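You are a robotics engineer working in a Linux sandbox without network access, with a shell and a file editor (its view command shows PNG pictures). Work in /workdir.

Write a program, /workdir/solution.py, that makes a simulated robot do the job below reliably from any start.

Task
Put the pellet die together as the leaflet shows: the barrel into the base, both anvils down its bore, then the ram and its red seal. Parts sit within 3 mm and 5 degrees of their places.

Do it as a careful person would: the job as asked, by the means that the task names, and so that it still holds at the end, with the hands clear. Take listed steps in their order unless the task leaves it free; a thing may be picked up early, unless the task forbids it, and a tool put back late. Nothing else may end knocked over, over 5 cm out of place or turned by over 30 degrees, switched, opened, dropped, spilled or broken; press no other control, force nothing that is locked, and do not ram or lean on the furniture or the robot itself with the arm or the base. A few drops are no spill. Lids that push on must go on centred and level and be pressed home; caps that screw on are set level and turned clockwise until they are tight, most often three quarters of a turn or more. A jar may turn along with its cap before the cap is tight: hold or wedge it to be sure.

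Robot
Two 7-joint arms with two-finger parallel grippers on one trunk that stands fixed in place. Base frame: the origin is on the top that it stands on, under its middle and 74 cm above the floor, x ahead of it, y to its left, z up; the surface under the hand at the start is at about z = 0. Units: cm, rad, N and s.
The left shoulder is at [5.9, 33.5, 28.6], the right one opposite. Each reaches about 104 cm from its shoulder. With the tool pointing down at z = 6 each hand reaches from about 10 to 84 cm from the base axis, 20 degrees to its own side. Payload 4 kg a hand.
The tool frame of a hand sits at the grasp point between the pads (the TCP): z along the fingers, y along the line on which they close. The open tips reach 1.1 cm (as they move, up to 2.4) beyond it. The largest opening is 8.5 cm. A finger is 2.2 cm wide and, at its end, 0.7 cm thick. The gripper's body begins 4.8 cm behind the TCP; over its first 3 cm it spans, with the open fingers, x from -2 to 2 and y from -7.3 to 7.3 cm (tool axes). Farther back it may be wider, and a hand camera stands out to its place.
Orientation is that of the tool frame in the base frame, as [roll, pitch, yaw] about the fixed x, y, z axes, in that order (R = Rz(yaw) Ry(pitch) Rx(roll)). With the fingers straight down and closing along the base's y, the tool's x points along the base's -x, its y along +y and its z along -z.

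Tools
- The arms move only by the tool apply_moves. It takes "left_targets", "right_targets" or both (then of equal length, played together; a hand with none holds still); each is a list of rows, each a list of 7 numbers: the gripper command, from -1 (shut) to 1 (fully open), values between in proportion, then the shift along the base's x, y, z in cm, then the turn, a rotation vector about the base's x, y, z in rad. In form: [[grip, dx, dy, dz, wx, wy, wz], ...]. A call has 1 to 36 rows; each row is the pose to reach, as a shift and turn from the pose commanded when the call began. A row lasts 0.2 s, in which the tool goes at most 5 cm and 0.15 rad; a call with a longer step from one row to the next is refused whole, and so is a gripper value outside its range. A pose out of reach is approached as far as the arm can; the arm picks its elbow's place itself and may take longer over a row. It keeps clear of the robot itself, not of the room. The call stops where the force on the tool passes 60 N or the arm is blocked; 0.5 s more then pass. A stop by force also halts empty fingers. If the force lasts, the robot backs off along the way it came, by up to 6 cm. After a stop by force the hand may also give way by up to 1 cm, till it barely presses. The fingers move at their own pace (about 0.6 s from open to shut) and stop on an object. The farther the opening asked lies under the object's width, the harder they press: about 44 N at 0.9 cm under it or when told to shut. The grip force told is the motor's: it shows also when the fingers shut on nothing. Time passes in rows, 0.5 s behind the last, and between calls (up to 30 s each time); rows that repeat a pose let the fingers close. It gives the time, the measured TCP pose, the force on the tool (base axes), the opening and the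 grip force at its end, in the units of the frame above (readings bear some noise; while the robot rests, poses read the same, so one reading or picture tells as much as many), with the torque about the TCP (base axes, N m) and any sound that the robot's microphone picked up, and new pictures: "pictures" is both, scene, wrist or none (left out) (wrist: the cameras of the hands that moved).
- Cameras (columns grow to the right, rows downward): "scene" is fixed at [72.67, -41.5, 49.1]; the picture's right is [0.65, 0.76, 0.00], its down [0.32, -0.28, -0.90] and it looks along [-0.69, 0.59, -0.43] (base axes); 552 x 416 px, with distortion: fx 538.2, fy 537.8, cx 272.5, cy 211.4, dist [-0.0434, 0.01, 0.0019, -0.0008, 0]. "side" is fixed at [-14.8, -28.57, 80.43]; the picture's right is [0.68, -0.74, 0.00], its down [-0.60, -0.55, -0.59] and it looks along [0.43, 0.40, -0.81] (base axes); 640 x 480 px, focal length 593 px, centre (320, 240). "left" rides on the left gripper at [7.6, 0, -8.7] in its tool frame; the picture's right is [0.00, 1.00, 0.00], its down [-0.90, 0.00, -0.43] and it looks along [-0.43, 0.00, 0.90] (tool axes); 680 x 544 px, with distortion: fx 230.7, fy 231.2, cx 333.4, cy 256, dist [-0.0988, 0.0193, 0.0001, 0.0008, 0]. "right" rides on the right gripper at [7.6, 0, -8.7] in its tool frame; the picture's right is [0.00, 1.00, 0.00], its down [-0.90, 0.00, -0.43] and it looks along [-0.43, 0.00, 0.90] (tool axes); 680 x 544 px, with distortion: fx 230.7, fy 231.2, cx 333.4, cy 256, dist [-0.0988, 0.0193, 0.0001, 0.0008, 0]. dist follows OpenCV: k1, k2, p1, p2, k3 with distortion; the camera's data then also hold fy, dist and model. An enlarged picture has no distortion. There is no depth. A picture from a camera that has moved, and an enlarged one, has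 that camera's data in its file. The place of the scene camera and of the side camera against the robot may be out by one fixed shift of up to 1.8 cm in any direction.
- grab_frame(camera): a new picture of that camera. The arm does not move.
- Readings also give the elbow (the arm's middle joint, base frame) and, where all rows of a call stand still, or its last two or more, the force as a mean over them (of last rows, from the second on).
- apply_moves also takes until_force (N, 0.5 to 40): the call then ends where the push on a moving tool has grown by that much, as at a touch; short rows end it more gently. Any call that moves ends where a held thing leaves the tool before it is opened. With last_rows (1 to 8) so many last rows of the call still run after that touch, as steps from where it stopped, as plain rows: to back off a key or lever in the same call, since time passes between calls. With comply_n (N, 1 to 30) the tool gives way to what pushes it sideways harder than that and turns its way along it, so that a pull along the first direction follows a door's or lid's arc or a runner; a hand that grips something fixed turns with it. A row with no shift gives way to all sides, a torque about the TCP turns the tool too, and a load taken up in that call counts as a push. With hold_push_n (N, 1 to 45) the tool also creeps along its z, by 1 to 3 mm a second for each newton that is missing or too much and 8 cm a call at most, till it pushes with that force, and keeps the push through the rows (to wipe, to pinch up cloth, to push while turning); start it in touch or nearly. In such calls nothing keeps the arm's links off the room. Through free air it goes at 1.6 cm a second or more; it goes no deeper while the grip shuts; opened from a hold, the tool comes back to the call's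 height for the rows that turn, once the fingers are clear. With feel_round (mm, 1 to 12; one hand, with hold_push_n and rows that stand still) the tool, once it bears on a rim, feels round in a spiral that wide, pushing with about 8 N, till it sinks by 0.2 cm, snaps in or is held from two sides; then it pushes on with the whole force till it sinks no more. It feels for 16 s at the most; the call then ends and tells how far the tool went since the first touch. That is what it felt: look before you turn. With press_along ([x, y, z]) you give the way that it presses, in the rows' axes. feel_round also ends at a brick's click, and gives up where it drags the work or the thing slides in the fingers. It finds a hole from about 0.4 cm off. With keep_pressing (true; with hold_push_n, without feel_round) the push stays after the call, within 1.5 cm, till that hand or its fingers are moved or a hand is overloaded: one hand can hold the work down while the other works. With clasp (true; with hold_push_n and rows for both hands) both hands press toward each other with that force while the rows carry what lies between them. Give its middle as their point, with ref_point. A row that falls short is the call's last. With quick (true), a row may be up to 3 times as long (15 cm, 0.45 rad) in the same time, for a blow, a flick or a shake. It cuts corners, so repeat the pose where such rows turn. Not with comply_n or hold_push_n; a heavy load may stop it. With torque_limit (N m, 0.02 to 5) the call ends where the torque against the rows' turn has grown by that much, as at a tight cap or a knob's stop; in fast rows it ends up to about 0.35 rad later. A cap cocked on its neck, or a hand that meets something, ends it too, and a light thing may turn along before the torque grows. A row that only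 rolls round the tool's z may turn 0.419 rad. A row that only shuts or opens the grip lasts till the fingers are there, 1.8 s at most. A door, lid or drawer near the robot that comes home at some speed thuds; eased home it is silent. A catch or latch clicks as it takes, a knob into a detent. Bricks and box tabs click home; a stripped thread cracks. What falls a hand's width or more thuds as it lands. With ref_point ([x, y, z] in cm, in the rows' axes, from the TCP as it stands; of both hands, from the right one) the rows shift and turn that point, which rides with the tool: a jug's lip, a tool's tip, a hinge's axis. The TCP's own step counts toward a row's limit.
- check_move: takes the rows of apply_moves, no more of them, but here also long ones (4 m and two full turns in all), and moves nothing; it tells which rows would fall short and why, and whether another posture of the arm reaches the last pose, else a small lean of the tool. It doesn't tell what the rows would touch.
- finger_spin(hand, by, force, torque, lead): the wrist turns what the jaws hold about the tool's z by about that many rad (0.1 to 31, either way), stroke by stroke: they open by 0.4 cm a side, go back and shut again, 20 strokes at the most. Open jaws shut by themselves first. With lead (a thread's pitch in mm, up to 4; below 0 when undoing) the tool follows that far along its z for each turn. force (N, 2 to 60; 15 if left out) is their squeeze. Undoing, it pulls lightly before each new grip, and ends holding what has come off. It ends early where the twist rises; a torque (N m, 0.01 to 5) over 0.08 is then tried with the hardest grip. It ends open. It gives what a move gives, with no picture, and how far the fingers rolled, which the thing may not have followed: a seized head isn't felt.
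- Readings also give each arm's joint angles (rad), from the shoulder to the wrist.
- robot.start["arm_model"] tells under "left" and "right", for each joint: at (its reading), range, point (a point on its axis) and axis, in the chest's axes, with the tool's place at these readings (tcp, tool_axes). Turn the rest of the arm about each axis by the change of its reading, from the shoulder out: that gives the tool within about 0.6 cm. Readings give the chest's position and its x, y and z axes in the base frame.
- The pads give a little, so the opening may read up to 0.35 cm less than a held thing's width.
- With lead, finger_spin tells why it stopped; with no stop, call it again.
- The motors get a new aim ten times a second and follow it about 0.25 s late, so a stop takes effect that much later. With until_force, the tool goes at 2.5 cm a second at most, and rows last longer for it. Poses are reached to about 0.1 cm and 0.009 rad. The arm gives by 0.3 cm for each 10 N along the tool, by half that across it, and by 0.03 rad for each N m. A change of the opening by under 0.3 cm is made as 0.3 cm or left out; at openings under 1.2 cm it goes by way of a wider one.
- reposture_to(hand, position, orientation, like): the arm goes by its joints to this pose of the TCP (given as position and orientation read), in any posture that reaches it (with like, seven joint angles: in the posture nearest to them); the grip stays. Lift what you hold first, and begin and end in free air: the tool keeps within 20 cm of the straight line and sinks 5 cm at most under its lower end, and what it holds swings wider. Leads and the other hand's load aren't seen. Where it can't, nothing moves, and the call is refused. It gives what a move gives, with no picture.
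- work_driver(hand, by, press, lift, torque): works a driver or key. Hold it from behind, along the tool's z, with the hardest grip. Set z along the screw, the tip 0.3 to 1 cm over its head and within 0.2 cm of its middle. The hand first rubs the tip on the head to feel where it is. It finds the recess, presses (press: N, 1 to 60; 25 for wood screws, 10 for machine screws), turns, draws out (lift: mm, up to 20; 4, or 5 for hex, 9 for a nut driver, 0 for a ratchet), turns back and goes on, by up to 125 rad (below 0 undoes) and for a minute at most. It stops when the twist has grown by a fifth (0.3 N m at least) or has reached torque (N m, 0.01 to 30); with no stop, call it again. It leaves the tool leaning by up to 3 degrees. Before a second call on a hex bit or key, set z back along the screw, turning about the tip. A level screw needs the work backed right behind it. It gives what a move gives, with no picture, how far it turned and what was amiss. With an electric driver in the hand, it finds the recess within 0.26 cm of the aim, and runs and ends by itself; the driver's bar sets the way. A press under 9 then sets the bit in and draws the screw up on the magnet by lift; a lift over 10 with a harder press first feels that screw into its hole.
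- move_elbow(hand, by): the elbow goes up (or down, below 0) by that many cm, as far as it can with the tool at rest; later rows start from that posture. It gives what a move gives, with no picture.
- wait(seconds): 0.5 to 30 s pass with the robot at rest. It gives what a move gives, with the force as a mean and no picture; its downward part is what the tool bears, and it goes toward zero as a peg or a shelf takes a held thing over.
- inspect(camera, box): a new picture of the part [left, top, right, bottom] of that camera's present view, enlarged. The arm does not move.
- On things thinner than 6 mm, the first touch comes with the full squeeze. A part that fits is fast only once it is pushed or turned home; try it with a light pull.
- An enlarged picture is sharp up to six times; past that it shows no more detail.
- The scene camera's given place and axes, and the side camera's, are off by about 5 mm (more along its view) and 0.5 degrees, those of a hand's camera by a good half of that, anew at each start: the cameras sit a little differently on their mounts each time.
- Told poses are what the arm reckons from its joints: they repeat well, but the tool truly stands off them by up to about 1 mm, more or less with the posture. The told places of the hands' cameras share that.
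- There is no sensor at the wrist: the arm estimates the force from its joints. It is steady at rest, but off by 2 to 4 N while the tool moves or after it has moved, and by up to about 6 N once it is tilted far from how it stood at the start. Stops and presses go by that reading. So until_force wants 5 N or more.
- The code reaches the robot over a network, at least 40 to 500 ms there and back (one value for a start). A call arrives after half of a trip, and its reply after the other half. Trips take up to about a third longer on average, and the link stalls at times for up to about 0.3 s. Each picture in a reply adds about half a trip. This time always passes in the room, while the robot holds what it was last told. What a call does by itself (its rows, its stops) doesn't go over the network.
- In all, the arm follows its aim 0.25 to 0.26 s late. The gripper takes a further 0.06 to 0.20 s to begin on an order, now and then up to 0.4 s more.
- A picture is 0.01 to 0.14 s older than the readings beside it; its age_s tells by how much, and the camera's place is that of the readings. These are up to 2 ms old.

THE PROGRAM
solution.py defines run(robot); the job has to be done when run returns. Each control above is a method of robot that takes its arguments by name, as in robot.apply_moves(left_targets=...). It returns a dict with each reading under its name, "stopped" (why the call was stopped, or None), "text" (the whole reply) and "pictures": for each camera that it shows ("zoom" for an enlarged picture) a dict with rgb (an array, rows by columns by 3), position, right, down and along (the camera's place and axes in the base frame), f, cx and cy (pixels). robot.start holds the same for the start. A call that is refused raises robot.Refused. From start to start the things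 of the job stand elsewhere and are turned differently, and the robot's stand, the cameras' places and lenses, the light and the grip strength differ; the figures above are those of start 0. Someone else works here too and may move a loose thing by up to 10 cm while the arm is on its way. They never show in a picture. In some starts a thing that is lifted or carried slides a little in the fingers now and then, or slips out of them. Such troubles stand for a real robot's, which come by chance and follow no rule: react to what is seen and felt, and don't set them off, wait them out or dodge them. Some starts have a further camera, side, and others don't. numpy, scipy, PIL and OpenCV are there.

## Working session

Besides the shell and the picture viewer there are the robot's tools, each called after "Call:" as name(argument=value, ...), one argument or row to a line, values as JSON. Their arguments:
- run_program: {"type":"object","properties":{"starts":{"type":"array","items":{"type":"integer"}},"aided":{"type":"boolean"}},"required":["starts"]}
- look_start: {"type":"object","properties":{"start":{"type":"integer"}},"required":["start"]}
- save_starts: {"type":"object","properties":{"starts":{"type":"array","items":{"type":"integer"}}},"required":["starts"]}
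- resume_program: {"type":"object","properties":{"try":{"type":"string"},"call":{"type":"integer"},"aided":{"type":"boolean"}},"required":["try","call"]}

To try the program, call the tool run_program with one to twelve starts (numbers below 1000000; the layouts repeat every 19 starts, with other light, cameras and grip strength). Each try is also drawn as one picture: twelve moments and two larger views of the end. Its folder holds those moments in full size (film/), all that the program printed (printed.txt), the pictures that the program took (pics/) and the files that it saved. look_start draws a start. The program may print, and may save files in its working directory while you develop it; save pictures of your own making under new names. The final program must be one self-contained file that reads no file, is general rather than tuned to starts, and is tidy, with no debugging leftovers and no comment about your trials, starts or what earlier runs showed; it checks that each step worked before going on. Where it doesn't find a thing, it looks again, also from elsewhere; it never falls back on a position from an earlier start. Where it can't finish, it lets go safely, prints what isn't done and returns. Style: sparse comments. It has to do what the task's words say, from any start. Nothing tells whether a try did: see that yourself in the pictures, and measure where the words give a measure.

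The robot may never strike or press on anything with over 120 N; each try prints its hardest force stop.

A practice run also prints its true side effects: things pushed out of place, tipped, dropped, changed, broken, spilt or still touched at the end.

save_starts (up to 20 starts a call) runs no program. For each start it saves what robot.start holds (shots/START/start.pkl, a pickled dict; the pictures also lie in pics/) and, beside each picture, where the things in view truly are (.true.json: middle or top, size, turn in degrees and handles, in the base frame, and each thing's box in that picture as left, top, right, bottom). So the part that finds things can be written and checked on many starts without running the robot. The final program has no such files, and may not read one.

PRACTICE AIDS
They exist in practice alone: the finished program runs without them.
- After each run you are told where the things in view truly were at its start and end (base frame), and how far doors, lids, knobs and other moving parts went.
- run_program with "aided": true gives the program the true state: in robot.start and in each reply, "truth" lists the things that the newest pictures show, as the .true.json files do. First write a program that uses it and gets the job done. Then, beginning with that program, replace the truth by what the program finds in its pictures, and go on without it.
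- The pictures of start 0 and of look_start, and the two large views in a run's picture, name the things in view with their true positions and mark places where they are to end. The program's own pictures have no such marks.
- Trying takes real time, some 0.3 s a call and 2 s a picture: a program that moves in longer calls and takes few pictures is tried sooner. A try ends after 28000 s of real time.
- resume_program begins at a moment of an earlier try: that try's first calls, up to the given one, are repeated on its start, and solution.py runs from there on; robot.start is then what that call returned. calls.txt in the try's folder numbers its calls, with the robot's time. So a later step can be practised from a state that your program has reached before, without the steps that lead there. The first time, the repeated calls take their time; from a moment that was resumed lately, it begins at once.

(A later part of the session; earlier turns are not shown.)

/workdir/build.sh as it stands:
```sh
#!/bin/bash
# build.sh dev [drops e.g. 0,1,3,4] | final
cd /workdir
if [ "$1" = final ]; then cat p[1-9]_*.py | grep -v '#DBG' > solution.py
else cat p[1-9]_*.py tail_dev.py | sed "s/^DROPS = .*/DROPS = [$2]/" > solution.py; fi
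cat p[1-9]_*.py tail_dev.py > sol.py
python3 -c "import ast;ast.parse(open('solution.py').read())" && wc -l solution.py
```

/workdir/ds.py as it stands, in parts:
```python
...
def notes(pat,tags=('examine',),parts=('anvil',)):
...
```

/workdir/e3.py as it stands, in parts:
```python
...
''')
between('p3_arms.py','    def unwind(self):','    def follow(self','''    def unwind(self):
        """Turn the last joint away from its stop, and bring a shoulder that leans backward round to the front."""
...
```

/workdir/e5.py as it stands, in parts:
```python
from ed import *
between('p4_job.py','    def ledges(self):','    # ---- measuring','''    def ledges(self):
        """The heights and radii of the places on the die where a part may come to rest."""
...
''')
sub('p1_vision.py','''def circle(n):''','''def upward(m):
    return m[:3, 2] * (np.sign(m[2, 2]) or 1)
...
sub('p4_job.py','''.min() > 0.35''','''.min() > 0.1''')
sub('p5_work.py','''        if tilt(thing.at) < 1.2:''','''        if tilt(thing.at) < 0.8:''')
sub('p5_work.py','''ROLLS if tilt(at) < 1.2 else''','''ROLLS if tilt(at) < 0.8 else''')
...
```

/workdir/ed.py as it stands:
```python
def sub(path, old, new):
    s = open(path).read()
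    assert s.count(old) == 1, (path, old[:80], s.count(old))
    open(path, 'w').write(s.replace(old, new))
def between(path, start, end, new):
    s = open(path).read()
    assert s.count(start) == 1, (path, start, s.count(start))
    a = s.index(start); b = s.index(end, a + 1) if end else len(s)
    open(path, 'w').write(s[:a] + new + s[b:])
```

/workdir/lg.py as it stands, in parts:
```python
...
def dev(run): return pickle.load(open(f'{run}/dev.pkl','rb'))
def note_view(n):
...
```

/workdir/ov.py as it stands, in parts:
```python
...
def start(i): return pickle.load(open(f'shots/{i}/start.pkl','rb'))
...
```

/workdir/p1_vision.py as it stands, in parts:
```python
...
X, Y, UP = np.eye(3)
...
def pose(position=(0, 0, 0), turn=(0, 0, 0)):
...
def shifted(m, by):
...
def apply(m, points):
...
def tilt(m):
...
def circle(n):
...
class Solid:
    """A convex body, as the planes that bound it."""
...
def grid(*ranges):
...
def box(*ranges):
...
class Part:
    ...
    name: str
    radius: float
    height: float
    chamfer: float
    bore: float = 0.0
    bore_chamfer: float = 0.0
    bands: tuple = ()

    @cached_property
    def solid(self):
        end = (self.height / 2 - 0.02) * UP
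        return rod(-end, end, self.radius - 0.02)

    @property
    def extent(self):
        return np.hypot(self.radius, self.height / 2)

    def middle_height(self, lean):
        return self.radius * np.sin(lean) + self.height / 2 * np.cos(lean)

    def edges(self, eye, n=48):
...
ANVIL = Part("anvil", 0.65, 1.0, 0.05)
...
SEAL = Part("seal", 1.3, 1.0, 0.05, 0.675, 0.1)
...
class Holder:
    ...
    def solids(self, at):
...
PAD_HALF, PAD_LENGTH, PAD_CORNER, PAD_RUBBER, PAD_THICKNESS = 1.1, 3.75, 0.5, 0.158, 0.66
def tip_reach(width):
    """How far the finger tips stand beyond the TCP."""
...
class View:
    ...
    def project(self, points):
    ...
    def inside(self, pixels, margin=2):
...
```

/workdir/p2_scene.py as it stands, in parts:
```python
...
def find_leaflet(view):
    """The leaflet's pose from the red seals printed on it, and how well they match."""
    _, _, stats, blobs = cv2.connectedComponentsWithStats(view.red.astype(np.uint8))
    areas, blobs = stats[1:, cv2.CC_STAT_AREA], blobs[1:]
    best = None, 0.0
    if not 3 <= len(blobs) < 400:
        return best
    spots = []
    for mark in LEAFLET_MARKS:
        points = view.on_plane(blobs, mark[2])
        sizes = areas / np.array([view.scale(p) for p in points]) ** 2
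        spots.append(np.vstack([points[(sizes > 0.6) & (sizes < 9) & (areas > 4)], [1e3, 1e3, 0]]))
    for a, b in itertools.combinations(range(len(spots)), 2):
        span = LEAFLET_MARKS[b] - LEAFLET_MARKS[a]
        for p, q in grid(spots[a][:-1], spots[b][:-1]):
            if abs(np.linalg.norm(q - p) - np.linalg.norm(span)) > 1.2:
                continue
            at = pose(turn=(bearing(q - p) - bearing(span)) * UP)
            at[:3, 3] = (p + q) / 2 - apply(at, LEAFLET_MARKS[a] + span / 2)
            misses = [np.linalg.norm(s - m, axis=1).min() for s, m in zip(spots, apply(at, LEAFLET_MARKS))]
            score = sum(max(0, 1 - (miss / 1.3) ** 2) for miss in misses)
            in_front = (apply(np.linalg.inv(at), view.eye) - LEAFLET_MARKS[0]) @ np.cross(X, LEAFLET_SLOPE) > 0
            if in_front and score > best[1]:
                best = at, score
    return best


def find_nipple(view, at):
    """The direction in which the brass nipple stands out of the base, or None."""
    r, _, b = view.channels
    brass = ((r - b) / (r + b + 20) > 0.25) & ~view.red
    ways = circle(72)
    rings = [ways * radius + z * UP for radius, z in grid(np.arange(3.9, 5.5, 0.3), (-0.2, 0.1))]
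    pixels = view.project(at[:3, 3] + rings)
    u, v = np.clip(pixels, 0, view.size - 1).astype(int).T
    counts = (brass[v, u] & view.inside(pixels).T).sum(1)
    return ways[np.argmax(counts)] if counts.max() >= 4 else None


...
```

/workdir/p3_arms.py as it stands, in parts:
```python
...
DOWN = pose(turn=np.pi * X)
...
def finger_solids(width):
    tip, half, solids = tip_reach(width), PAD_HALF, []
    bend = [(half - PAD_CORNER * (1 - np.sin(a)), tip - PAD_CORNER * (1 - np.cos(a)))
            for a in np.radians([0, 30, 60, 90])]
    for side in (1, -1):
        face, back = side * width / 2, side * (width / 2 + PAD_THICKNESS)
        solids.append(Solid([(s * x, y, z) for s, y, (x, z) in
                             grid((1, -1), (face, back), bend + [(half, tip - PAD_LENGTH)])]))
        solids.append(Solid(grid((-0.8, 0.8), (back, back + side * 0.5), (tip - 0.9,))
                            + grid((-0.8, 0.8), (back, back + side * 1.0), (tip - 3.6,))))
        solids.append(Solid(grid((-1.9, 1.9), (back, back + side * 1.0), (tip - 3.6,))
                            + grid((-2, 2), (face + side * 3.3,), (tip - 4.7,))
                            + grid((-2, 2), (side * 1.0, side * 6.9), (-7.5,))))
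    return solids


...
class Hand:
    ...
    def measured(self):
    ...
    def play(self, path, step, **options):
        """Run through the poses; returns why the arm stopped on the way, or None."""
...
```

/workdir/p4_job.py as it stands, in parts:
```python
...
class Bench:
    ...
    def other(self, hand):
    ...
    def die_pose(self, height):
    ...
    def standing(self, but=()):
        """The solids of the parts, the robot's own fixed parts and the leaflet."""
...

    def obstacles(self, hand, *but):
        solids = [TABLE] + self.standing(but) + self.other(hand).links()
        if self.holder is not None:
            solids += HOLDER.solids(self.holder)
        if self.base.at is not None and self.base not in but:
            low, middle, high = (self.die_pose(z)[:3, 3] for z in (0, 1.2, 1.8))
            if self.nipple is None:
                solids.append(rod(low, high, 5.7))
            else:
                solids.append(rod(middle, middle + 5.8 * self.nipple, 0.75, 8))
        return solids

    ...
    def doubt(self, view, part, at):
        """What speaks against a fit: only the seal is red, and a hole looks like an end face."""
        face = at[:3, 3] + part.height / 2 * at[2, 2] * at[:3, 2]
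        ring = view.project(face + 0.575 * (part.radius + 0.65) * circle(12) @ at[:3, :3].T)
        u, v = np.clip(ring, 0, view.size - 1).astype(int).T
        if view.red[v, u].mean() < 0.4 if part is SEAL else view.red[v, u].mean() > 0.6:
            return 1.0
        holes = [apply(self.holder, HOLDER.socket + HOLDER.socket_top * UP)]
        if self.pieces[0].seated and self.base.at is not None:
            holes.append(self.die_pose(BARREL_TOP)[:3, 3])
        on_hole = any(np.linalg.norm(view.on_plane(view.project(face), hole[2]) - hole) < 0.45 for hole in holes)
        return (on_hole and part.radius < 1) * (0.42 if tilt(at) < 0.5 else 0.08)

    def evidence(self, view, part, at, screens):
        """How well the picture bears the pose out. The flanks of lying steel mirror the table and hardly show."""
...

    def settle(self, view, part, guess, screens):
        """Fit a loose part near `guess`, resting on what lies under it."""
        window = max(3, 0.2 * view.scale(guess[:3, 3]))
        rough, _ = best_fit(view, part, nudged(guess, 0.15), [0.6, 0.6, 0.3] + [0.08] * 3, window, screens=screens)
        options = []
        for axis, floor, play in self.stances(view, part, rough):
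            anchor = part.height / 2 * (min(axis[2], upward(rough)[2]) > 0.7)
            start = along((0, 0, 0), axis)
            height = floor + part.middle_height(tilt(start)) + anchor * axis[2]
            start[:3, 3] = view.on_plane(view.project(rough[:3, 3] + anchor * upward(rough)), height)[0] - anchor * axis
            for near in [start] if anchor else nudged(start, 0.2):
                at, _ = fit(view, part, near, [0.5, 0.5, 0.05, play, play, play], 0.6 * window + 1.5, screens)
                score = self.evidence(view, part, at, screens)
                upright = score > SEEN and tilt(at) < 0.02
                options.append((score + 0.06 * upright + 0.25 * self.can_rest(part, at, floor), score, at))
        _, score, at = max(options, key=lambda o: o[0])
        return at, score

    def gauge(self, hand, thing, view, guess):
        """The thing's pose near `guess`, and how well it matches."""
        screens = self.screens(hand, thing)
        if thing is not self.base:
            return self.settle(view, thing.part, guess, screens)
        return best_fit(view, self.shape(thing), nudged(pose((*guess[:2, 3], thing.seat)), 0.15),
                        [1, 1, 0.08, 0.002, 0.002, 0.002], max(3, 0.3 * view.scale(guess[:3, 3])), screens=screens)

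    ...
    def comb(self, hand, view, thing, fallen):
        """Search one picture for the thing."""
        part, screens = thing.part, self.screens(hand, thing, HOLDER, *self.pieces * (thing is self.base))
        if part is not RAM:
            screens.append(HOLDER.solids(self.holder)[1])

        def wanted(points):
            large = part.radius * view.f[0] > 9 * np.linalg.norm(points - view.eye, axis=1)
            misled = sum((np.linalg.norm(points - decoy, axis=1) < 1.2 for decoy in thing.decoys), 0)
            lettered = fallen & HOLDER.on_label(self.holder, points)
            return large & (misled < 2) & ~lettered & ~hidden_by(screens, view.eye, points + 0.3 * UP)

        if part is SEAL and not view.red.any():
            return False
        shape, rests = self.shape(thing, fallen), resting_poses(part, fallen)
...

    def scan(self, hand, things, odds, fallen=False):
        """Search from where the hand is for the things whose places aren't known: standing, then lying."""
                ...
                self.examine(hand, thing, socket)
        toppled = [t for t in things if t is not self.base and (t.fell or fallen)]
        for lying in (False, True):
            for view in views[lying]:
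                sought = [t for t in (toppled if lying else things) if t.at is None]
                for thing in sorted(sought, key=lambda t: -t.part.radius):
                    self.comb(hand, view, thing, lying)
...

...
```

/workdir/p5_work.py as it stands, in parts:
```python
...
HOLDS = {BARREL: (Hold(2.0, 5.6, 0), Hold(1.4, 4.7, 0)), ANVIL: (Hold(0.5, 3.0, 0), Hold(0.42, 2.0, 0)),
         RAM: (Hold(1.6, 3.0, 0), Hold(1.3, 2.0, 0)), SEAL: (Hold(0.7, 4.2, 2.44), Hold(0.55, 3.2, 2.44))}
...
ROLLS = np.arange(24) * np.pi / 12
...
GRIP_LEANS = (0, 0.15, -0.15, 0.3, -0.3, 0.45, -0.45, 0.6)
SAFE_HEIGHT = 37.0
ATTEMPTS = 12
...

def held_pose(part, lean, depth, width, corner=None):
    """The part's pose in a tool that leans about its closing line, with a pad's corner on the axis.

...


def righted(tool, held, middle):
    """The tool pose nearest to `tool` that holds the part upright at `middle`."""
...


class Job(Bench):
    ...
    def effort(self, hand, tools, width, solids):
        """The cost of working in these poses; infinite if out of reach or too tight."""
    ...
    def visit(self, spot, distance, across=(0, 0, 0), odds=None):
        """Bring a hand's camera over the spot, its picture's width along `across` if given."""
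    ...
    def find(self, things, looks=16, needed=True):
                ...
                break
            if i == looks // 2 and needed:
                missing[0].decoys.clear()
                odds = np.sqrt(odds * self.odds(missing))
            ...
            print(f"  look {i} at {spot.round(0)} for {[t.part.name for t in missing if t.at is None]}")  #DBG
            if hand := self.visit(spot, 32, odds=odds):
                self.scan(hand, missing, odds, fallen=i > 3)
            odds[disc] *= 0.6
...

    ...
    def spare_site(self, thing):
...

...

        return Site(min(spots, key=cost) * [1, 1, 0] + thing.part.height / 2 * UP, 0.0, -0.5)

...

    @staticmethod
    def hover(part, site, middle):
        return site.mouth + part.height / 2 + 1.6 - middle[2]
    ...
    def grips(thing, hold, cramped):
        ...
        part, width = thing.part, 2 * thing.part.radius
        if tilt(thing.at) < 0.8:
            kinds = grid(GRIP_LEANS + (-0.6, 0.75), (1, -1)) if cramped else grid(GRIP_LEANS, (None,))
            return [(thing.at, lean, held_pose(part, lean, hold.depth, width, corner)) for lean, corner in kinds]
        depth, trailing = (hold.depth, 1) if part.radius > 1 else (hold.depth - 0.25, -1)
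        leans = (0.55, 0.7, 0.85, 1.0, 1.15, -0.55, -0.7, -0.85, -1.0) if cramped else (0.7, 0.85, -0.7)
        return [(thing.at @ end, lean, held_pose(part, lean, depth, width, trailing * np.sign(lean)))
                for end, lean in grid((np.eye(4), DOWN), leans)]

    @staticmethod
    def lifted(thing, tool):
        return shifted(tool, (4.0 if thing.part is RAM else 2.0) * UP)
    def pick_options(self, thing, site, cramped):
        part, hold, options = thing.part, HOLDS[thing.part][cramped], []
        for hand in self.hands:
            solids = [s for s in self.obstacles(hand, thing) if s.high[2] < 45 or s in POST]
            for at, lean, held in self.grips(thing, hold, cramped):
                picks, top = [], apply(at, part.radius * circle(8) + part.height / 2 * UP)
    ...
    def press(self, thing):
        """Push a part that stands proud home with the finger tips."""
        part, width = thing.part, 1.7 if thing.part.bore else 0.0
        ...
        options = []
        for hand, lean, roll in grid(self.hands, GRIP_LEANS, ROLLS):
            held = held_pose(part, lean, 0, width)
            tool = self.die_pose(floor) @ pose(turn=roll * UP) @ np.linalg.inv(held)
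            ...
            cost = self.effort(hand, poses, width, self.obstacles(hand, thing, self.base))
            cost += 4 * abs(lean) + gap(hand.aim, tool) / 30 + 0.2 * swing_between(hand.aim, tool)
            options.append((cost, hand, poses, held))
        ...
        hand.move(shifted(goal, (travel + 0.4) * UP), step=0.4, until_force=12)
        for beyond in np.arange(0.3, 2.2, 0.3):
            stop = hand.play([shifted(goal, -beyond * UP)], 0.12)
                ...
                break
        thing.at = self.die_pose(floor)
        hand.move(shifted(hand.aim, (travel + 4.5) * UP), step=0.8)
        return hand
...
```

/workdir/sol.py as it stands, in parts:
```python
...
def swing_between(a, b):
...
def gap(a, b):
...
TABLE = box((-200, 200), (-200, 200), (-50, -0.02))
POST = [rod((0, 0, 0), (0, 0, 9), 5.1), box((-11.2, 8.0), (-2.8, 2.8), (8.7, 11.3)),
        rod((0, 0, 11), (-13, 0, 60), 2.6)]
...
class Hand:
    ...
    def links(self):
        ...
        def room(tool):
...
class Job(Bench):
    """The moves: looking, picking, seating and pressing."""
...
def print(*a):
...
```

```bash
cd /workdir; python3 - <<'E'
from ed import *
sub('p1_vision.py','''    @cached_property
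    def red(self):
        r, g, b = self.channels
        return ((r - g) / (r + g + 20) > 0.27) & (r > b)
''','''    @cached_property
    def redness(self):
        r, g, b = self.channels
        return (r - g) / (r + g + 20) * (r > b)
''')
sub('p2_scene.py','view.red.astype(np.uint8)','(view.redness > 0.27).astype(np.uint8)')
sub('p2_scene.py','& ~view.red','& (view.redness < 0.27)')
sub('p4_job.py','''        if view.red[v, u].mean() < 0.4 if part is SEAL else view.red[v, u].mean() > 0.6:''','''        if (np.median(view.redness[v, u]) > 0.12) != (part is SEAL):''')
sub('p4_job.py','''if part is SEAL and not view.red.any():''','''if part is SEAL and view.redness.max() < 0.15:''')
between('p3_arms.py','''    tip, half, solids = tip_reach(width), PAD_HALF, []''','''        solids.append(Solid(grid((-0.8, 0.8), (back, back + side * 0.5)''','''    tip, solids = tip_reach(width), []
    for side in (1, -1):
        face, back = side * width / 2, side * (width / 2 + PAD_THICKNESS)
        solids.append(box((-PAD_HALF, PAD_HALF), (face, back), (tip - PAD_LENGTH, tip)))
''')
between('p5_work.py','def held_pose(','def righted(','''def held_pose(part, lean, depth, width, offset):
    """The part's pose in a tool that leans about its closing line.

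    The part's axis crosses the pads' ends `depth` below its top, and `offset` from their middle
    toward the corner that leads.
    """
    turn = DOWN @ pose(turn=lean * Y)
    crossing = apply(turn, (offset if lean < 0 else -offset, 0, tip_reach(width)))
    return np.linalg.inv(shifted(turn, (part.height / 2 - depth) * UP - crossing))


''')
between('p5_work.py','''        if tilt(thing.at) < 0.8:
            kinds =''','''    @staticmethod
    def lifted''','''        if tilt(thing.at) < 0.8:
            kinds = [(lean, 0.8 * bool(lean)) for lean in GRIP_LEANS]
            kinds = grid(GRIP_LEANS + (-0.6, 0.75), (0.8, -0.6)) if cramped else kinds
            return [(thing.at, lean, held_pose(part, lean, hold.depth, width, offset)) for lean, offset in kinds]
        leans = (0.55, 0.7, 0.85, 1.0, 1.15, -0.55, -0.7, -0.85, -1.0) if cramped else (0.7, 0.85, -0.7)
        kinds = [(lean, min(0.8, (part.radius - 0.17) / np.cos(lean) - PAD_HALF)) for lean in leans]
        return [(thing.at @ end, lean, held_pose(part, lean, hold.depth - 0.15, width, offset))
                for end, (lean, offset) in grid((np.eye(4), DOWN), kinds)]

''')
sub('p5_work.py','0.0, -0.5)','0.0, -0.7)')
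sub('p5_work.py','''        """Push a part that stands proud home with the finger tips."""''','''        """Push a part that stands proud home with the finger tips; if these lean, they cock it."""''')
sub('p5_work.py','''        for hand, lean, roll in grid(self.hands, GRIP_LEANS, ROLLS):
            held = held_pose(part, lean, 0, width)''','''        for hand, lean, roll in grid(self.hands, PRESS_LEANS, ROLLS):
            held = held_pose(part, lean, 0, width, min(8 * abs(lean), PAD_HALF + 0.15))''')
sub('p5_work.py','cost += 4 * abs(lean) + gap','cost += 100 * abs(lean) + gap')
sub('p5_work.py','''SAFE_HEIGHT = 37.0''','''PRESS_LEANS = (0, 0.06, -0.06, 0.12, -0.12, 0.2, -0.2)
SAFE_HEIGHT = 37.0''')
between('p5_work.py','''        for beyond in np.arange(0.3, 2.2, 0.3):''','''        thing.at = self.die_pose(floor)
''','''        hand.play([shifted(goal, -0.3 * UP)], 0.12, until_force=35)
        for _ in range(10):
            home = hand.measured()[2, 3] - goal[2, 3] < 0.15
            print(f"  press short {hand.measured()[2, 3] - goal[2, 3]:.2f} lean {tilt(goal):.2f}", hand["contact_force"], hand.opening, hand.reading["stopped"])  #DBG
            if hand["contact_force"][2] > (25 if home else 44) or hand.play([shifted(hand.aim, -0.3 * UP)], 0.12):
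                break
''')
E
grep -n 'PAD_CORNER\|\.red\b' p*.py; sed -n '/def press/,/def confirm/p' p5_work.py; grep -v 'holder (' runs/019_start21/log.txt | sed -n '/barrel is in place/,/anvil is in place/p' | cut -c1-220 | head -70
```

```text
p1_vision.py:288:PAD_HALF, PAD_LENGTH, PAD_CORNER, PAD_RUBBER, PAD_THICKNESS = 1.1, 3.75, 0.5, 0.158, 0.66
p1_vision.py:303:        half, r, tip = PAD_HALF, PAD_CORNER, tip_reach(self.width)
    def press(self, thing):
        """Push a part that stands proud home with the finger tips; if these lean, they cock it."""
        part, width = thing.part, 1.7 if thing.part.bore else 0.0
        floor = MOUTHS[ANVIL] - 0.45 if part is ANVIL else thing.seat
        travel = thing.at[2, 3] - self.die_pose(floor)[2, 3]
        options = []
        for hand, lean, roll in grid(self.hands, PRESS_LEANS, ROLLS):
            held = held_pose(part, lean, 0, width, min(8 * abs(lean), PAD_HALF + 0.15))
            tool = self.die_pose(floor) @ pose(turn=roll * UP) @ np.linalg.inv(held)
            poses = [shifted(tool, (travel + 1.8) * UP), tool]
            cost = self.effort(hand, poses, width, self.obstacles(hand, thing, self.base))
            cost += 100 * abs(lean) + gap(hand.aim, tool) / 30 + 0.2 * swing_between(hand.aim, tool)
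            options.append((cost, hand, poses, held))
        option, legs = self.first_open(options)
        if option is None:
            raise Setback("no hand reaches to press it")
        _, hand, _, held = option
        hand.grip(width)
        hand.follow(legs)
        self.track_die(hand)
        goal = righted(hand.aim, held, self.die_pose(floor)[:3, 3])
        hand.move(shifted(goal, (travel + 0.4) * UP), step=0.4, until_force=12)
        hand.play([shifted(goal, -0.3 * UP)], 0.12, until_force=35)
        for _ in range(10):
            home = hand.measured()[2, 3] - goal[2, 3] < 0.15
            print(f"  press short {hand.measured()[2, 3] - goal[2, 3]:.2f} lean {tilt(goal):.2f}", hand["contact_force"], hand.opening, hand.reading["stopped"])  #DBG
            if hand["contact_force"][2] > (25 if home else 44) or hand.play([shifted(hand.aim, -0.3 * UP)], 0.12):
                break
        thing.at = self.die_pose(floor)
        hand.move(shifted(hand.aim, (travel + 4.5) * UP), step=0.8)
        return hand

    def confirm(self, hand, thing):
 58   91s The barrel is in place.
 59   91s   pick anvil with right cost 1.9 tilt 0.15 lean 0.15 open 3.0 twist 0.2 at [ 22.  -14.8   0.5] t0
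 64   99s    [20] examine anvil r 0.72 [ 21.91 -14.93   0.5 ] tilt 0.0 76px/cm  ERR [-0.09 -0.13  0.  ] t0
 66  102s    [21] examine anvil r 0.65 [ 21.93 -14.94   0.51] tilt 0.0 96px/cm  ERR [-0.07 -0.14  0.01] t0
 70  107s    [22] held anvil r 0.57 [ 22.   -14.91   2.52] tilt 0.8 102px/cm slid [0.02 0.   0.  ] 0.4  ERR [-0.   -0.11  0.02] t0
 75  114s    [23] examine base r 0.62 [19.42 19.47  1.22] tilt 0.0 54px/cm  ERR [ 0.   -0.12  0.02] t0
 76  114s    [24] held anvil r 0.56 [19.43 19.48  7.73] tilt 0.5 102px/cm slid [ 0.01 -0.    0.01] 0.0  ERR [-0.07 -0.12  0.03] t1
 78  118s   lower: None [ 0.1 -0.4  2.3]
 79  118s    [25] held anvil r 0.65 [19.46 19.46  5.71] tilt 0.7 102px/cm slid [-0. -0.  0.] 0.2  ERR [ 0.06 -0.14  0.01] t1
 79  118s   short 0.04 of entry 0.45
 82  121s    [26] examine base r 0.61 [19.43 19.44  1.2 ] tilt 0.0 55px/cm  ERR [ 0.02 -0.15  0.  ] t0
 83  121s    [27] on_axis anvil r 0.22 [19.44 19.44  5.43] tilt 0.1 72px/cm  ERR [-0.06 -0.16  3.33] t0
 83  121s The anvil is in place.
```

```bash
cd /workdir; python3 - <<'E'
from ed import *
sub('p5_work.py','(travel + 0.4) * UP), step=0.4','(travel + 0.7) * UP), step=0.4')
E
grep -v 'holder (' runs/019_start21/log.txt | awk '$1>=83 && $1<=125' | cut -c1-200 | head -50; grep -v 'holder (' runs/019_start21/log.txt | awk '$1<=50' | cut -c1-200 | grep anvil
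```

```text
 83  121s    [27] on_axis anvil r 0.22 [19.44 19.44  5.43] tilt 0.1 72px/cm  ERR [-0.06 -0.16  3.33] t0
 83  121s The anvil is in place.
 83  121s Trying the anvil again: no grip reaches it.
 83  121s   look 0 at [15. 22.  1.] for ['anvil']
 88  126s     comb anvil [15.  21.1  0.6] 0.38 fallen False
 89  126s    [28] examine anvil r 0.31 [14.92 21.05  0.65] tilt 90.0 45px/cm  ERR [-4.58  1.45 -1.45] t0
 90  126s     comb anvil [15.  21.1  0.7] 0.34 fallen False
 91  126s    [29] examine anvil r 0.29 [15.01 21.25  0.65] tilt 90.0 44px/cm  ERR [-4.49  1.65 -1.45] t0
 92  126s     comb anvil [15.6 -0.2  1.3] 0.37 fallen False
 93  126s    [30] examine anvil r 0.26 [15.58 -0.22  1.3 ] tilt 0.0 36px/cm  ERR [ 9.18 12.38  0.8 ] t0
 94  126s     comb anvil [15.  21.1  0.6] 0.37 fallen False
 95  126s    [31] examine anvil r 0.28 [16.16 21.61  0.66] tilt 89.4 45px/cm  ERR [-3.34  2.01 -1.44] t0
 96  126s     comb anvil [14.9 21.   0.6] 0.39 fallen False
 97  126s    [32] examine anvil r 0.32 [14.91 21.03  0.65] tilt 90.0 44px/cm  ERR [-4.59  1.43 -1.45] t0
 97  126s   look 1 at [15. 41.  1.] for ['anvil']
109  166s   look 2 at [23. -6.  1.] for ['anvil']
113  173s     comb anvil [  6.4 -13.    0.5] 0.63 fallen False
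114  173s    [33] examine anvil l 0.53 [  6.38 -13.02   0.5 ] tilt 0.0 40px/cm  ERR [-0.02 -0.42 -0.  ] t0
115  173s   pick anvil with left cost 2.5 tilt 0.30 lean 0.30 open 3.0 twist 0.7 at [  6.4 -13.    0.5] t0
119  183s    [34] examine anvil l 0.67 [  6.46 -12.78   0.5 ] tilt 0.0 77px/cm  ERR [ 0.06 -0.18 -0.  ] t0
121  186s    [35] examine anvil l 0.64 [  6.44 -12.77   0.51] tilt 0.0 96px/cm  ERR [ 0.04 -0.17  0.01] t0
125  190s    [36] held anvil l 0.55 [  6.45 -12.81   2.47] tilt 0.0 103px/cm slid [ 0.03 -0.   -0.03] 0.3  ERR [ 0.05 -0.11 -0.03] t0
 22   23s     comb anvil [ 22.  -14.8   0.5] 0.63 fallen False
 23   23s    [5] examine anvil r 0.49 [ 22.03 -14.84   0.5 ] tilt 0.0 36px/cm  ERR [ 0.03 -0.04 -0.  ] t0
 23   23s     comb anvil [15.8 -2.   1.3] 0.32 fallen False
 24   23s    [6] examine anvil r 0.32 [15.73 -3.4   1.45] tilt 89.9 40px/cm  ERR [-6.27 11.4   0.95] t0
 24   23s     comb anvil [15.9  1.3  1.3] 0.32 fallen False
 25   23s    [7] examine anvil r 0.23 [15.86  0.66  1.3 ] tilt 0.0 39px/cm  ERR [ 9.46 13.26  0.8 ] t0
 26   23s     comb anvil [15.9  0.7  1.3] 0.30 fallen False
 27   23s    [8] examine anvil r 0.24 [15.86  0.66  1.3 ] tilt 0.0 39px/cm  ERR [ 9.46 13.26  0.8 ] t0
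 28   23s     comb anvil [15.8 -2.   1.3] 0.33 fallen False
 29   23s    [9] examine anvil r 0.25 [15.9  -0.47  1.45] tilt 90.0 40px/cm  ERR [ 9.5  12.13  0.95] t0
 29   23s     comb anvil [15.9  0.7  1.3] 0.32 fallen False
 30   23s    [10] examine anvil r 0.23 [15.87  0.66  1.3 ] tilt 0.0 40px/cm  ERR [ 9.47 13.26  0.8 ] t0
 31   23s     comb anvil [15.2 21.5  0.6] 0.38 fallen False
 32   23s    [11] examine anvil r 0.41 [15.08 21.34  0.65] tilt 89.8 36px/cm  ERR [ 8.68 33.94  0.15] t0
```

```bash
cd /workdir; python3 - <<'E'
from ed import *
sub('p1_vision.py','''    @cached_property
    def tone(self):''','''    @cached_property
    def warmth(self):
        r, _, b = self.channels
        return (r - b) / (r + b + 20)

    def sample(self, image, points):
        pixels = np.clip(self.project(points), 0, self.size - 1).astype(int)
        return image[pixels[..., 1], pixels[..., 0]]

    @cached_property
    def tone(self):''')
between('p2_scene.py','''    r, _, b = view.channels
    brass =''','''    return ways[np.argmax''','''    brass, ways = (view.warmth > 0.25) & (view.redness < 0.2), circle(72)
    rings = at[:3, 3] + [ways * radius + z * UP for radius, z in grid(np.arange(3.9, 5.5, 0.3), (-0.2, 0.1))]
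    counts = (view.sample(brass, rings) & view.inside(view.project(rings))).sum(0)
''')
sub('p2_scene.py','''    r, _, b = view.channels
    blue = (b - r) / (b + r + 20)
    best = None, 0.0
''','''    blue, best = -view.warmth, (None, 0.0)
''')
between('p4_job.py','''        """What speaks against a fit''','''        holes = [apply''','''        """What speaks against a fit: only the seal is red, no part is brass, and a hole looks like an end face."""
        face = at[:3, 3] + part.height / 2 * at[2, 2] * at[:3, 2]
        ring = face + 0.575 * (part.radius + 0.65) * circle(12) @ at[:3, :3].T
        red = np.median(view.sample(view.redness, ring)) > 0.12
        brass = part is ANVIL and np.median(view.sample(view.warmth, at[:3, 3] + 0.3 * circle(12))) > 0.22
        if brass or red != (part is SEAL):
            return 1.0
''')
sub('p4_job.py','''            return self.settle(view, thing.part, guess, screens)
''','''            return self.settle(view, thing.part, guess, screens, thing.fell)
''')
sub('p4_job.py','''    def settle(self, view, part, guess, screens):
        """Fit a loose part near `guess`, resting on what lies under it."""''','''    def settle(self, view, part, guess, screens, fell=True):
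        """Fit a loose part near `guess`, resting on what lies under it; unless it fell, it hardly lies on its side."""''')
sub('p4_job.py','''                score = self.evidence(view, part, at, screens)
''','''                score = self.evidence(view, part, at, screens) - 0.15 * (not fell and tilt(at) > 0.8)
''')
sub('p4_job.py','''    def scan(self, hand, things, odds, fallen=False):''','''    def scan(self, hand, things, odds):''')
sub('p4_job.py','''        toppled = [t for t in things if t is not self.base and (t.fell or fallen)]
        for lying in (False, True):
            for view in views[lying]:
                sought = [t for t in (toppled if lying else things) if t.at is None]
''','''        for lying in (False, True):
            for view in views[lying]:
                sought = [t for t in things if t.at is None and (t.fell or not lying)]
''')
sub('p5_work.py','''            if hand := self.visit(spot, 32, odds=odds):
                self.scan(hand, missing, odds, fallen=i > 3)''','''            if hand := self.visit(spot, 32, odds=odds):
                self.scan(hand, missing, odds)''')
sub('p5_work.py','''            if i == looks // 2 and needed:
                missing[0].decoys.clear()''','''            if i == 3 and missing[0] is not self.base:
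                missing[0].fell = True
            if i == looks // 2 and needed:
                missing[0].decoys.clear()''')
E
./build.sh dev; python3 - <<'E'
from ds import *
import time
w=[];bad=[]
for n in notes('runs/01[5-9]_*',('examine',),('anvil',)):
    if n['err'] is None: continue
    v=lg.note_view(n); x=np.median(v.sample(v.warmth,n['at'][:3,3]+0.3*circle(12)))
    (w if np.linalg.norm(n['err'])<0.8 else bad).append(round(float(x),2))
print(sorted(w)[-10:],sorted(bad)[-15:])
k=[0,0]
for n in notes('runs/019_*',('examine',),('base',)):
    v=lg.note_view(n); a=find_nipple(v,n['at']); r,g,b=v.channels
    k[a is None]+=1
print(k)
n=[n for n in notes('runs/019_start21',('examine',),('anvil',)) if n['k']==11][0]; v=lg.note_view(n); print(v.sample(v.warmth,n['at'][:3,3]+0.3*circle(12)),v.sample(v.redness,n['at'][:3,3]+0.3*circle(12)))
E
```

```text
1960 solution.py
[0.07, 0.07, 0.07, 0.08, 0.12, 0.13, 0.14, 0.14, 0.14, 0.16] [0.07, 0.07, 0.07, 0.07, 0.1, 0.1, 0.1, 0.11, 0.11, 0.14, 0.54, 0.54, 0.59, 0.7, 0.72]
[151, 31]
[ 0.76  0.86  0.85  0.87  0.84  0.69  0.07 -0.01 -0.   -0.01  0.01  0.39] [0.14 0.13 0.14 0.14 0.18 0.14 0.02 0.   0.   0.   0.01 0.11]
```

```bash
cd /workdir; python3 - <<'E'
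from ed import *
sub('p2_scene.py','& (view.redness < 0.2),','& (view.redness < 0.27),')
sub('p4_job.py','circle(12))) > 0.22','circle(12))) > 0.3')
sub('p4_job.py','''        """Fit a loose part near `guess`, resting on what lies under it; unless it fell, it hardly lies on its side."""''','''        """Fit a loose part near `guess`, resting on what lies under it, and on its side mainly if it fell."""''')
E
cat > mkresume.py <<'E'
# mkresume.py RUN CALL SEATED [entered|fell]: solution.py that resumes with the state preset
import sys,pickle,subprocess
from ds import *
run,call,seated=sys.argv[1],int(sys.argv[2]),int(sys.argv[3]); flag=sys.argv[4:] 
subprocess.run(['./build.sh','dev'])
st=pickle.load(open(f"shots/{int(run.split('start')[1])%19}/start.pkl",'rb'))
base=[n for n in lg.dev(run)['notes'] if n['part']=='base' and n['call']<=call and n['score']>0.4][-1]['at']
tolist=lambda o: {k:tolist(v) for k,v in o.items()} if isinstance(o,dict) else np.asarray(o).tolist()
open('solution.py','a').write(f'''

class Resumed:
    def __init__(self, robot):
        self.robot, self.Refused = robot, robot.Refused
        self.start = dict(robot.wait(seconds=0.5), arm_model={tolist(st['arm_model'])})
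        self.start["chest position"] = {tolist(st['chest position'])}
        self.start["pictures"] = {{c: robot.grab_frame(camera=c)["pictures"][c] for c in ("left", "right", "scene")}}
    def __getattr__(self, name): return getattr(self.robot, name)
dev_run, plain_init = run, Job.__init__
def init(self, robot):
    plain_init(self, robot)
    self.base.at = np.array({base.tolist()})
    todo = self.pieces[{seated}:]
    for t in self.pieces[:{seated}]: t.seated = True
    for f in {flag}: setattr(todo[0], f, True)
    plain_find, plain_scan = self.find, self.scan
    keep = lambda ts: [t for t in ts if not t.entered and (t is self.base or not t.seated)]
    self.find = lambda ts, **k: plain_find(keep(ts), **k)
    self.scan = lambda h, ts, o: plain_scan(h, keep(ts), o)
Job.__init__ = init
def run(robot): dev_run(Resumed(robot))
''')
E
python3 mkresume.py runs/019_start21 218 4 entered
```

```text
1960 solution.py
```

Call:
resume_program(
  try="019_start21",
  call=218,
  aided=true,
)

```text
start 21: the program ran to its end; ended at 429 s after 62 calls; force stops 1, the hardest at 60 N; side effects: none; picture: runs/021_start21/film.png
truly, at the start (base frame, cm): die base middle [18.5, 20.0, 1.2], turned 66.0 degrees; die barrel middle [26.1, -2.9, 2.8], turned 180.0 degrees; die anvil middle [22.0, -14.8, 0.5], turned -9.0 degrees; die anvil middle [6.4, -12.6, 0.5], turned -84.0 degrees; die ram middle [23.5, -6.8, 3.7], turned -90.0 degrees; ram seal middle [13.2, -5.1, 0.5], turned -99.0 degrees; pellet die leaflet middle [47.5, 20.1, 13.3], turned -93.0 degrees; die parts holder middle [21.0, -0.7, 1.2], turned -90.0 degrees; lens wipe box middle [64.0, -31.0, 3.5], turned -97.0 degrees
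truly, at the end (base frame, cm): die base middle [18.5, 19.9, 1.2], turned 66.0 degrees; die barrel middle [19.5, 19.5, 3.6], turned -164.0 degrees; die ram middle [19.5, 19.5, 6.5], turned -75.0 degrees; ram seal middle [19.5, 19.5, 6.1], turned -53.0 degrees
 58  429s real 134 s, cpu 9 s
```

```bash
cd /workdir; grep -v 'holder (' runs/021_start21/log.txt | cut -c1-200 | head -60
```

```text
  3  346s   calibrate left 0.74 [-0.13  0.31 -0.45]
  6  352s   unflipped [ 0.62 -0.07 -0.12  1.57 -0.03  1.93 -0.07] [19.76 19.27 43.04] [ 3.9  35.08 70.58]
 10  354s   calibrate right 0.84 [ 0.08  0.27 -0.37]
 23  371s    [1] examine base l 0.50 [19.61 19.56  1.21] tilt 0.0 50px/cm  ERR [ 0.19 -0.03  0.01] t0
 24  371s    [2] on_axis seal l 0.45 [19.71 19.49  9.91] tilt 13.1 73px/cm  ERR [ 0.11 -0.01  0.51] t20
 29  382s    [3] examine base l 0.46 [19.51 19.5   1.24] tilt 0.0 51px/cm  ERR [ 0.09 -0.09  0.04] t0
 31  388s   press short 3.38 lean 0.20 [-0.3  0.   6.6] 1.7 stopped in row 21 (left hand): the force on the tool changed by as much as was asked; the commanded pose now lies on the row's line, as far 
 32  389s   press short 3.33 lean 0.20 [ 1.   0.3 12.4] 1.7 None
 33  390s   press short 3.02 lean 0.20 [-0.2  1.  10.6] 1.7 None
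 34  392s   press short 2.87 lean 0.20 [-0.6  2.5 17.4] 1.7 None
 35  393s   press short 2.83 lean 0.20 [-0.2  3.  24.2] 1.7 None
 36  394s   press short 2.78 lean 0.20 [-1.   2.5 32.6] 1.8 None
 37  395s   press short 2.44 lean 0.20 [ 0.9  1.2 27.5] 1.8 None
 38  397s   press short 1.96 lean 0.20 [ 0.6  1.5 26.1] 1.7 None
 39  398s   press short 1.71 lean 0.20 [-0.2  1.8 26.7] 1.7 None
 40  399s   press short 1.37 lean 0.20 [ 0.3  2.1 25.9] 1.7 None
 43  403s    [4] examine base l 0.51 [19.57 19.45  1.22] tilt 0.0 52px/cm  ERR [ 0.15 -0.14  0.02] t0
 44  403s    [5] on_axis seal l 0.66 [19.58 19.44  7.46] tilt 5.0 70px/cm  ERR [ 0.08 -0.06  0.06] t5
 48  408s    [6] examine base l 0.57 [19.52 19.46  1.23] tilt 0.0 50px/cm  ERR [ 0.11 -0.13  0.03] t0
 50  415s   press short 0.29 lean 0.12 [-1.7  1.2 20.2] 1.7 None
 51  416s   press short 0.01 lean 0.12 [ 0.8  2.1 18.3] 1.7 None
 52  417s   press short -0.02 lean 0.12 [-1.7  3.  29.7] 1.8 None
 54  420s    [7] examine base l 0.56 [19.52 19.43  1.23] tilt 0.0 50px/cm  ERR [ 0.11 -0.06  0.03] t0
 55  420s    [8] on_axis seal l 0.66 [19.53 19.42  6.19] tilt 0.1 77px/cm  ERR [ 0.03 -0.08  0.09] t1
 55  420s The seal is in place.
 58  429s real 134 s, cpu 9 s
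```

```bash
cd /workdir; python3 - <<'E'
from ed import *
sub('p4_job.py','''    def obstacles(self, hand, *but):
        solids = [TABLE] + self.standing(but) + self.other(hand).links()
''','''    def obstacles(self, hand, *but):
        return self.fixtures(*but) + self.other(hand).links()

    def fixtures(self, *but):
        """All that stays in a hand's way when the other arm has made room."""
        solids = [TABLE] + self.standing(but)
''')
sub('p5_work.py','''        part, hold, options = thing.part, HOLDS[thing.part][cramped], []
        for hand in self.hands:
            solids = [s for s in self.obstacles(hand, thing) if s.high[2] < 45 or s in POST]
''','''        part, hold, solids, options = thing.part, HOLDS[thing.part][cramped], self.fixtures(thing), []
        for hand in self.hands:
''')
sub('p5_work.py','''        options = []
        for hand, lean, roll in grid(self.hands, PRESS_LEANS''','''        solids, options = self.fixtures(thing, self.base), []
        for hand, lean, roll in grid(self.hands, PRESS_LEANS''')
sub('p5_work.py','''cost = self.effort(hand, poses, width, self.obstacles(hand, thing, self.base))
            cost += 100 * abs(lean) + gap(hand.aim, tool) / 30 + 0.2 * swing_between(hand.aim, tool)''','''cost = self.effort(hand, poses, width, solids) + 100 * abs(lean)
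            cost += gap(hand.aim, tool) / 30 + 0.2 * swing_between(hand.aim, tool)''')
sub('p5_work.py','''        for _ in range(10):
            home =''','''        for _ in range(16):
            home =''')
E
./build.sh dev
```

```text
1963 solution.py
```

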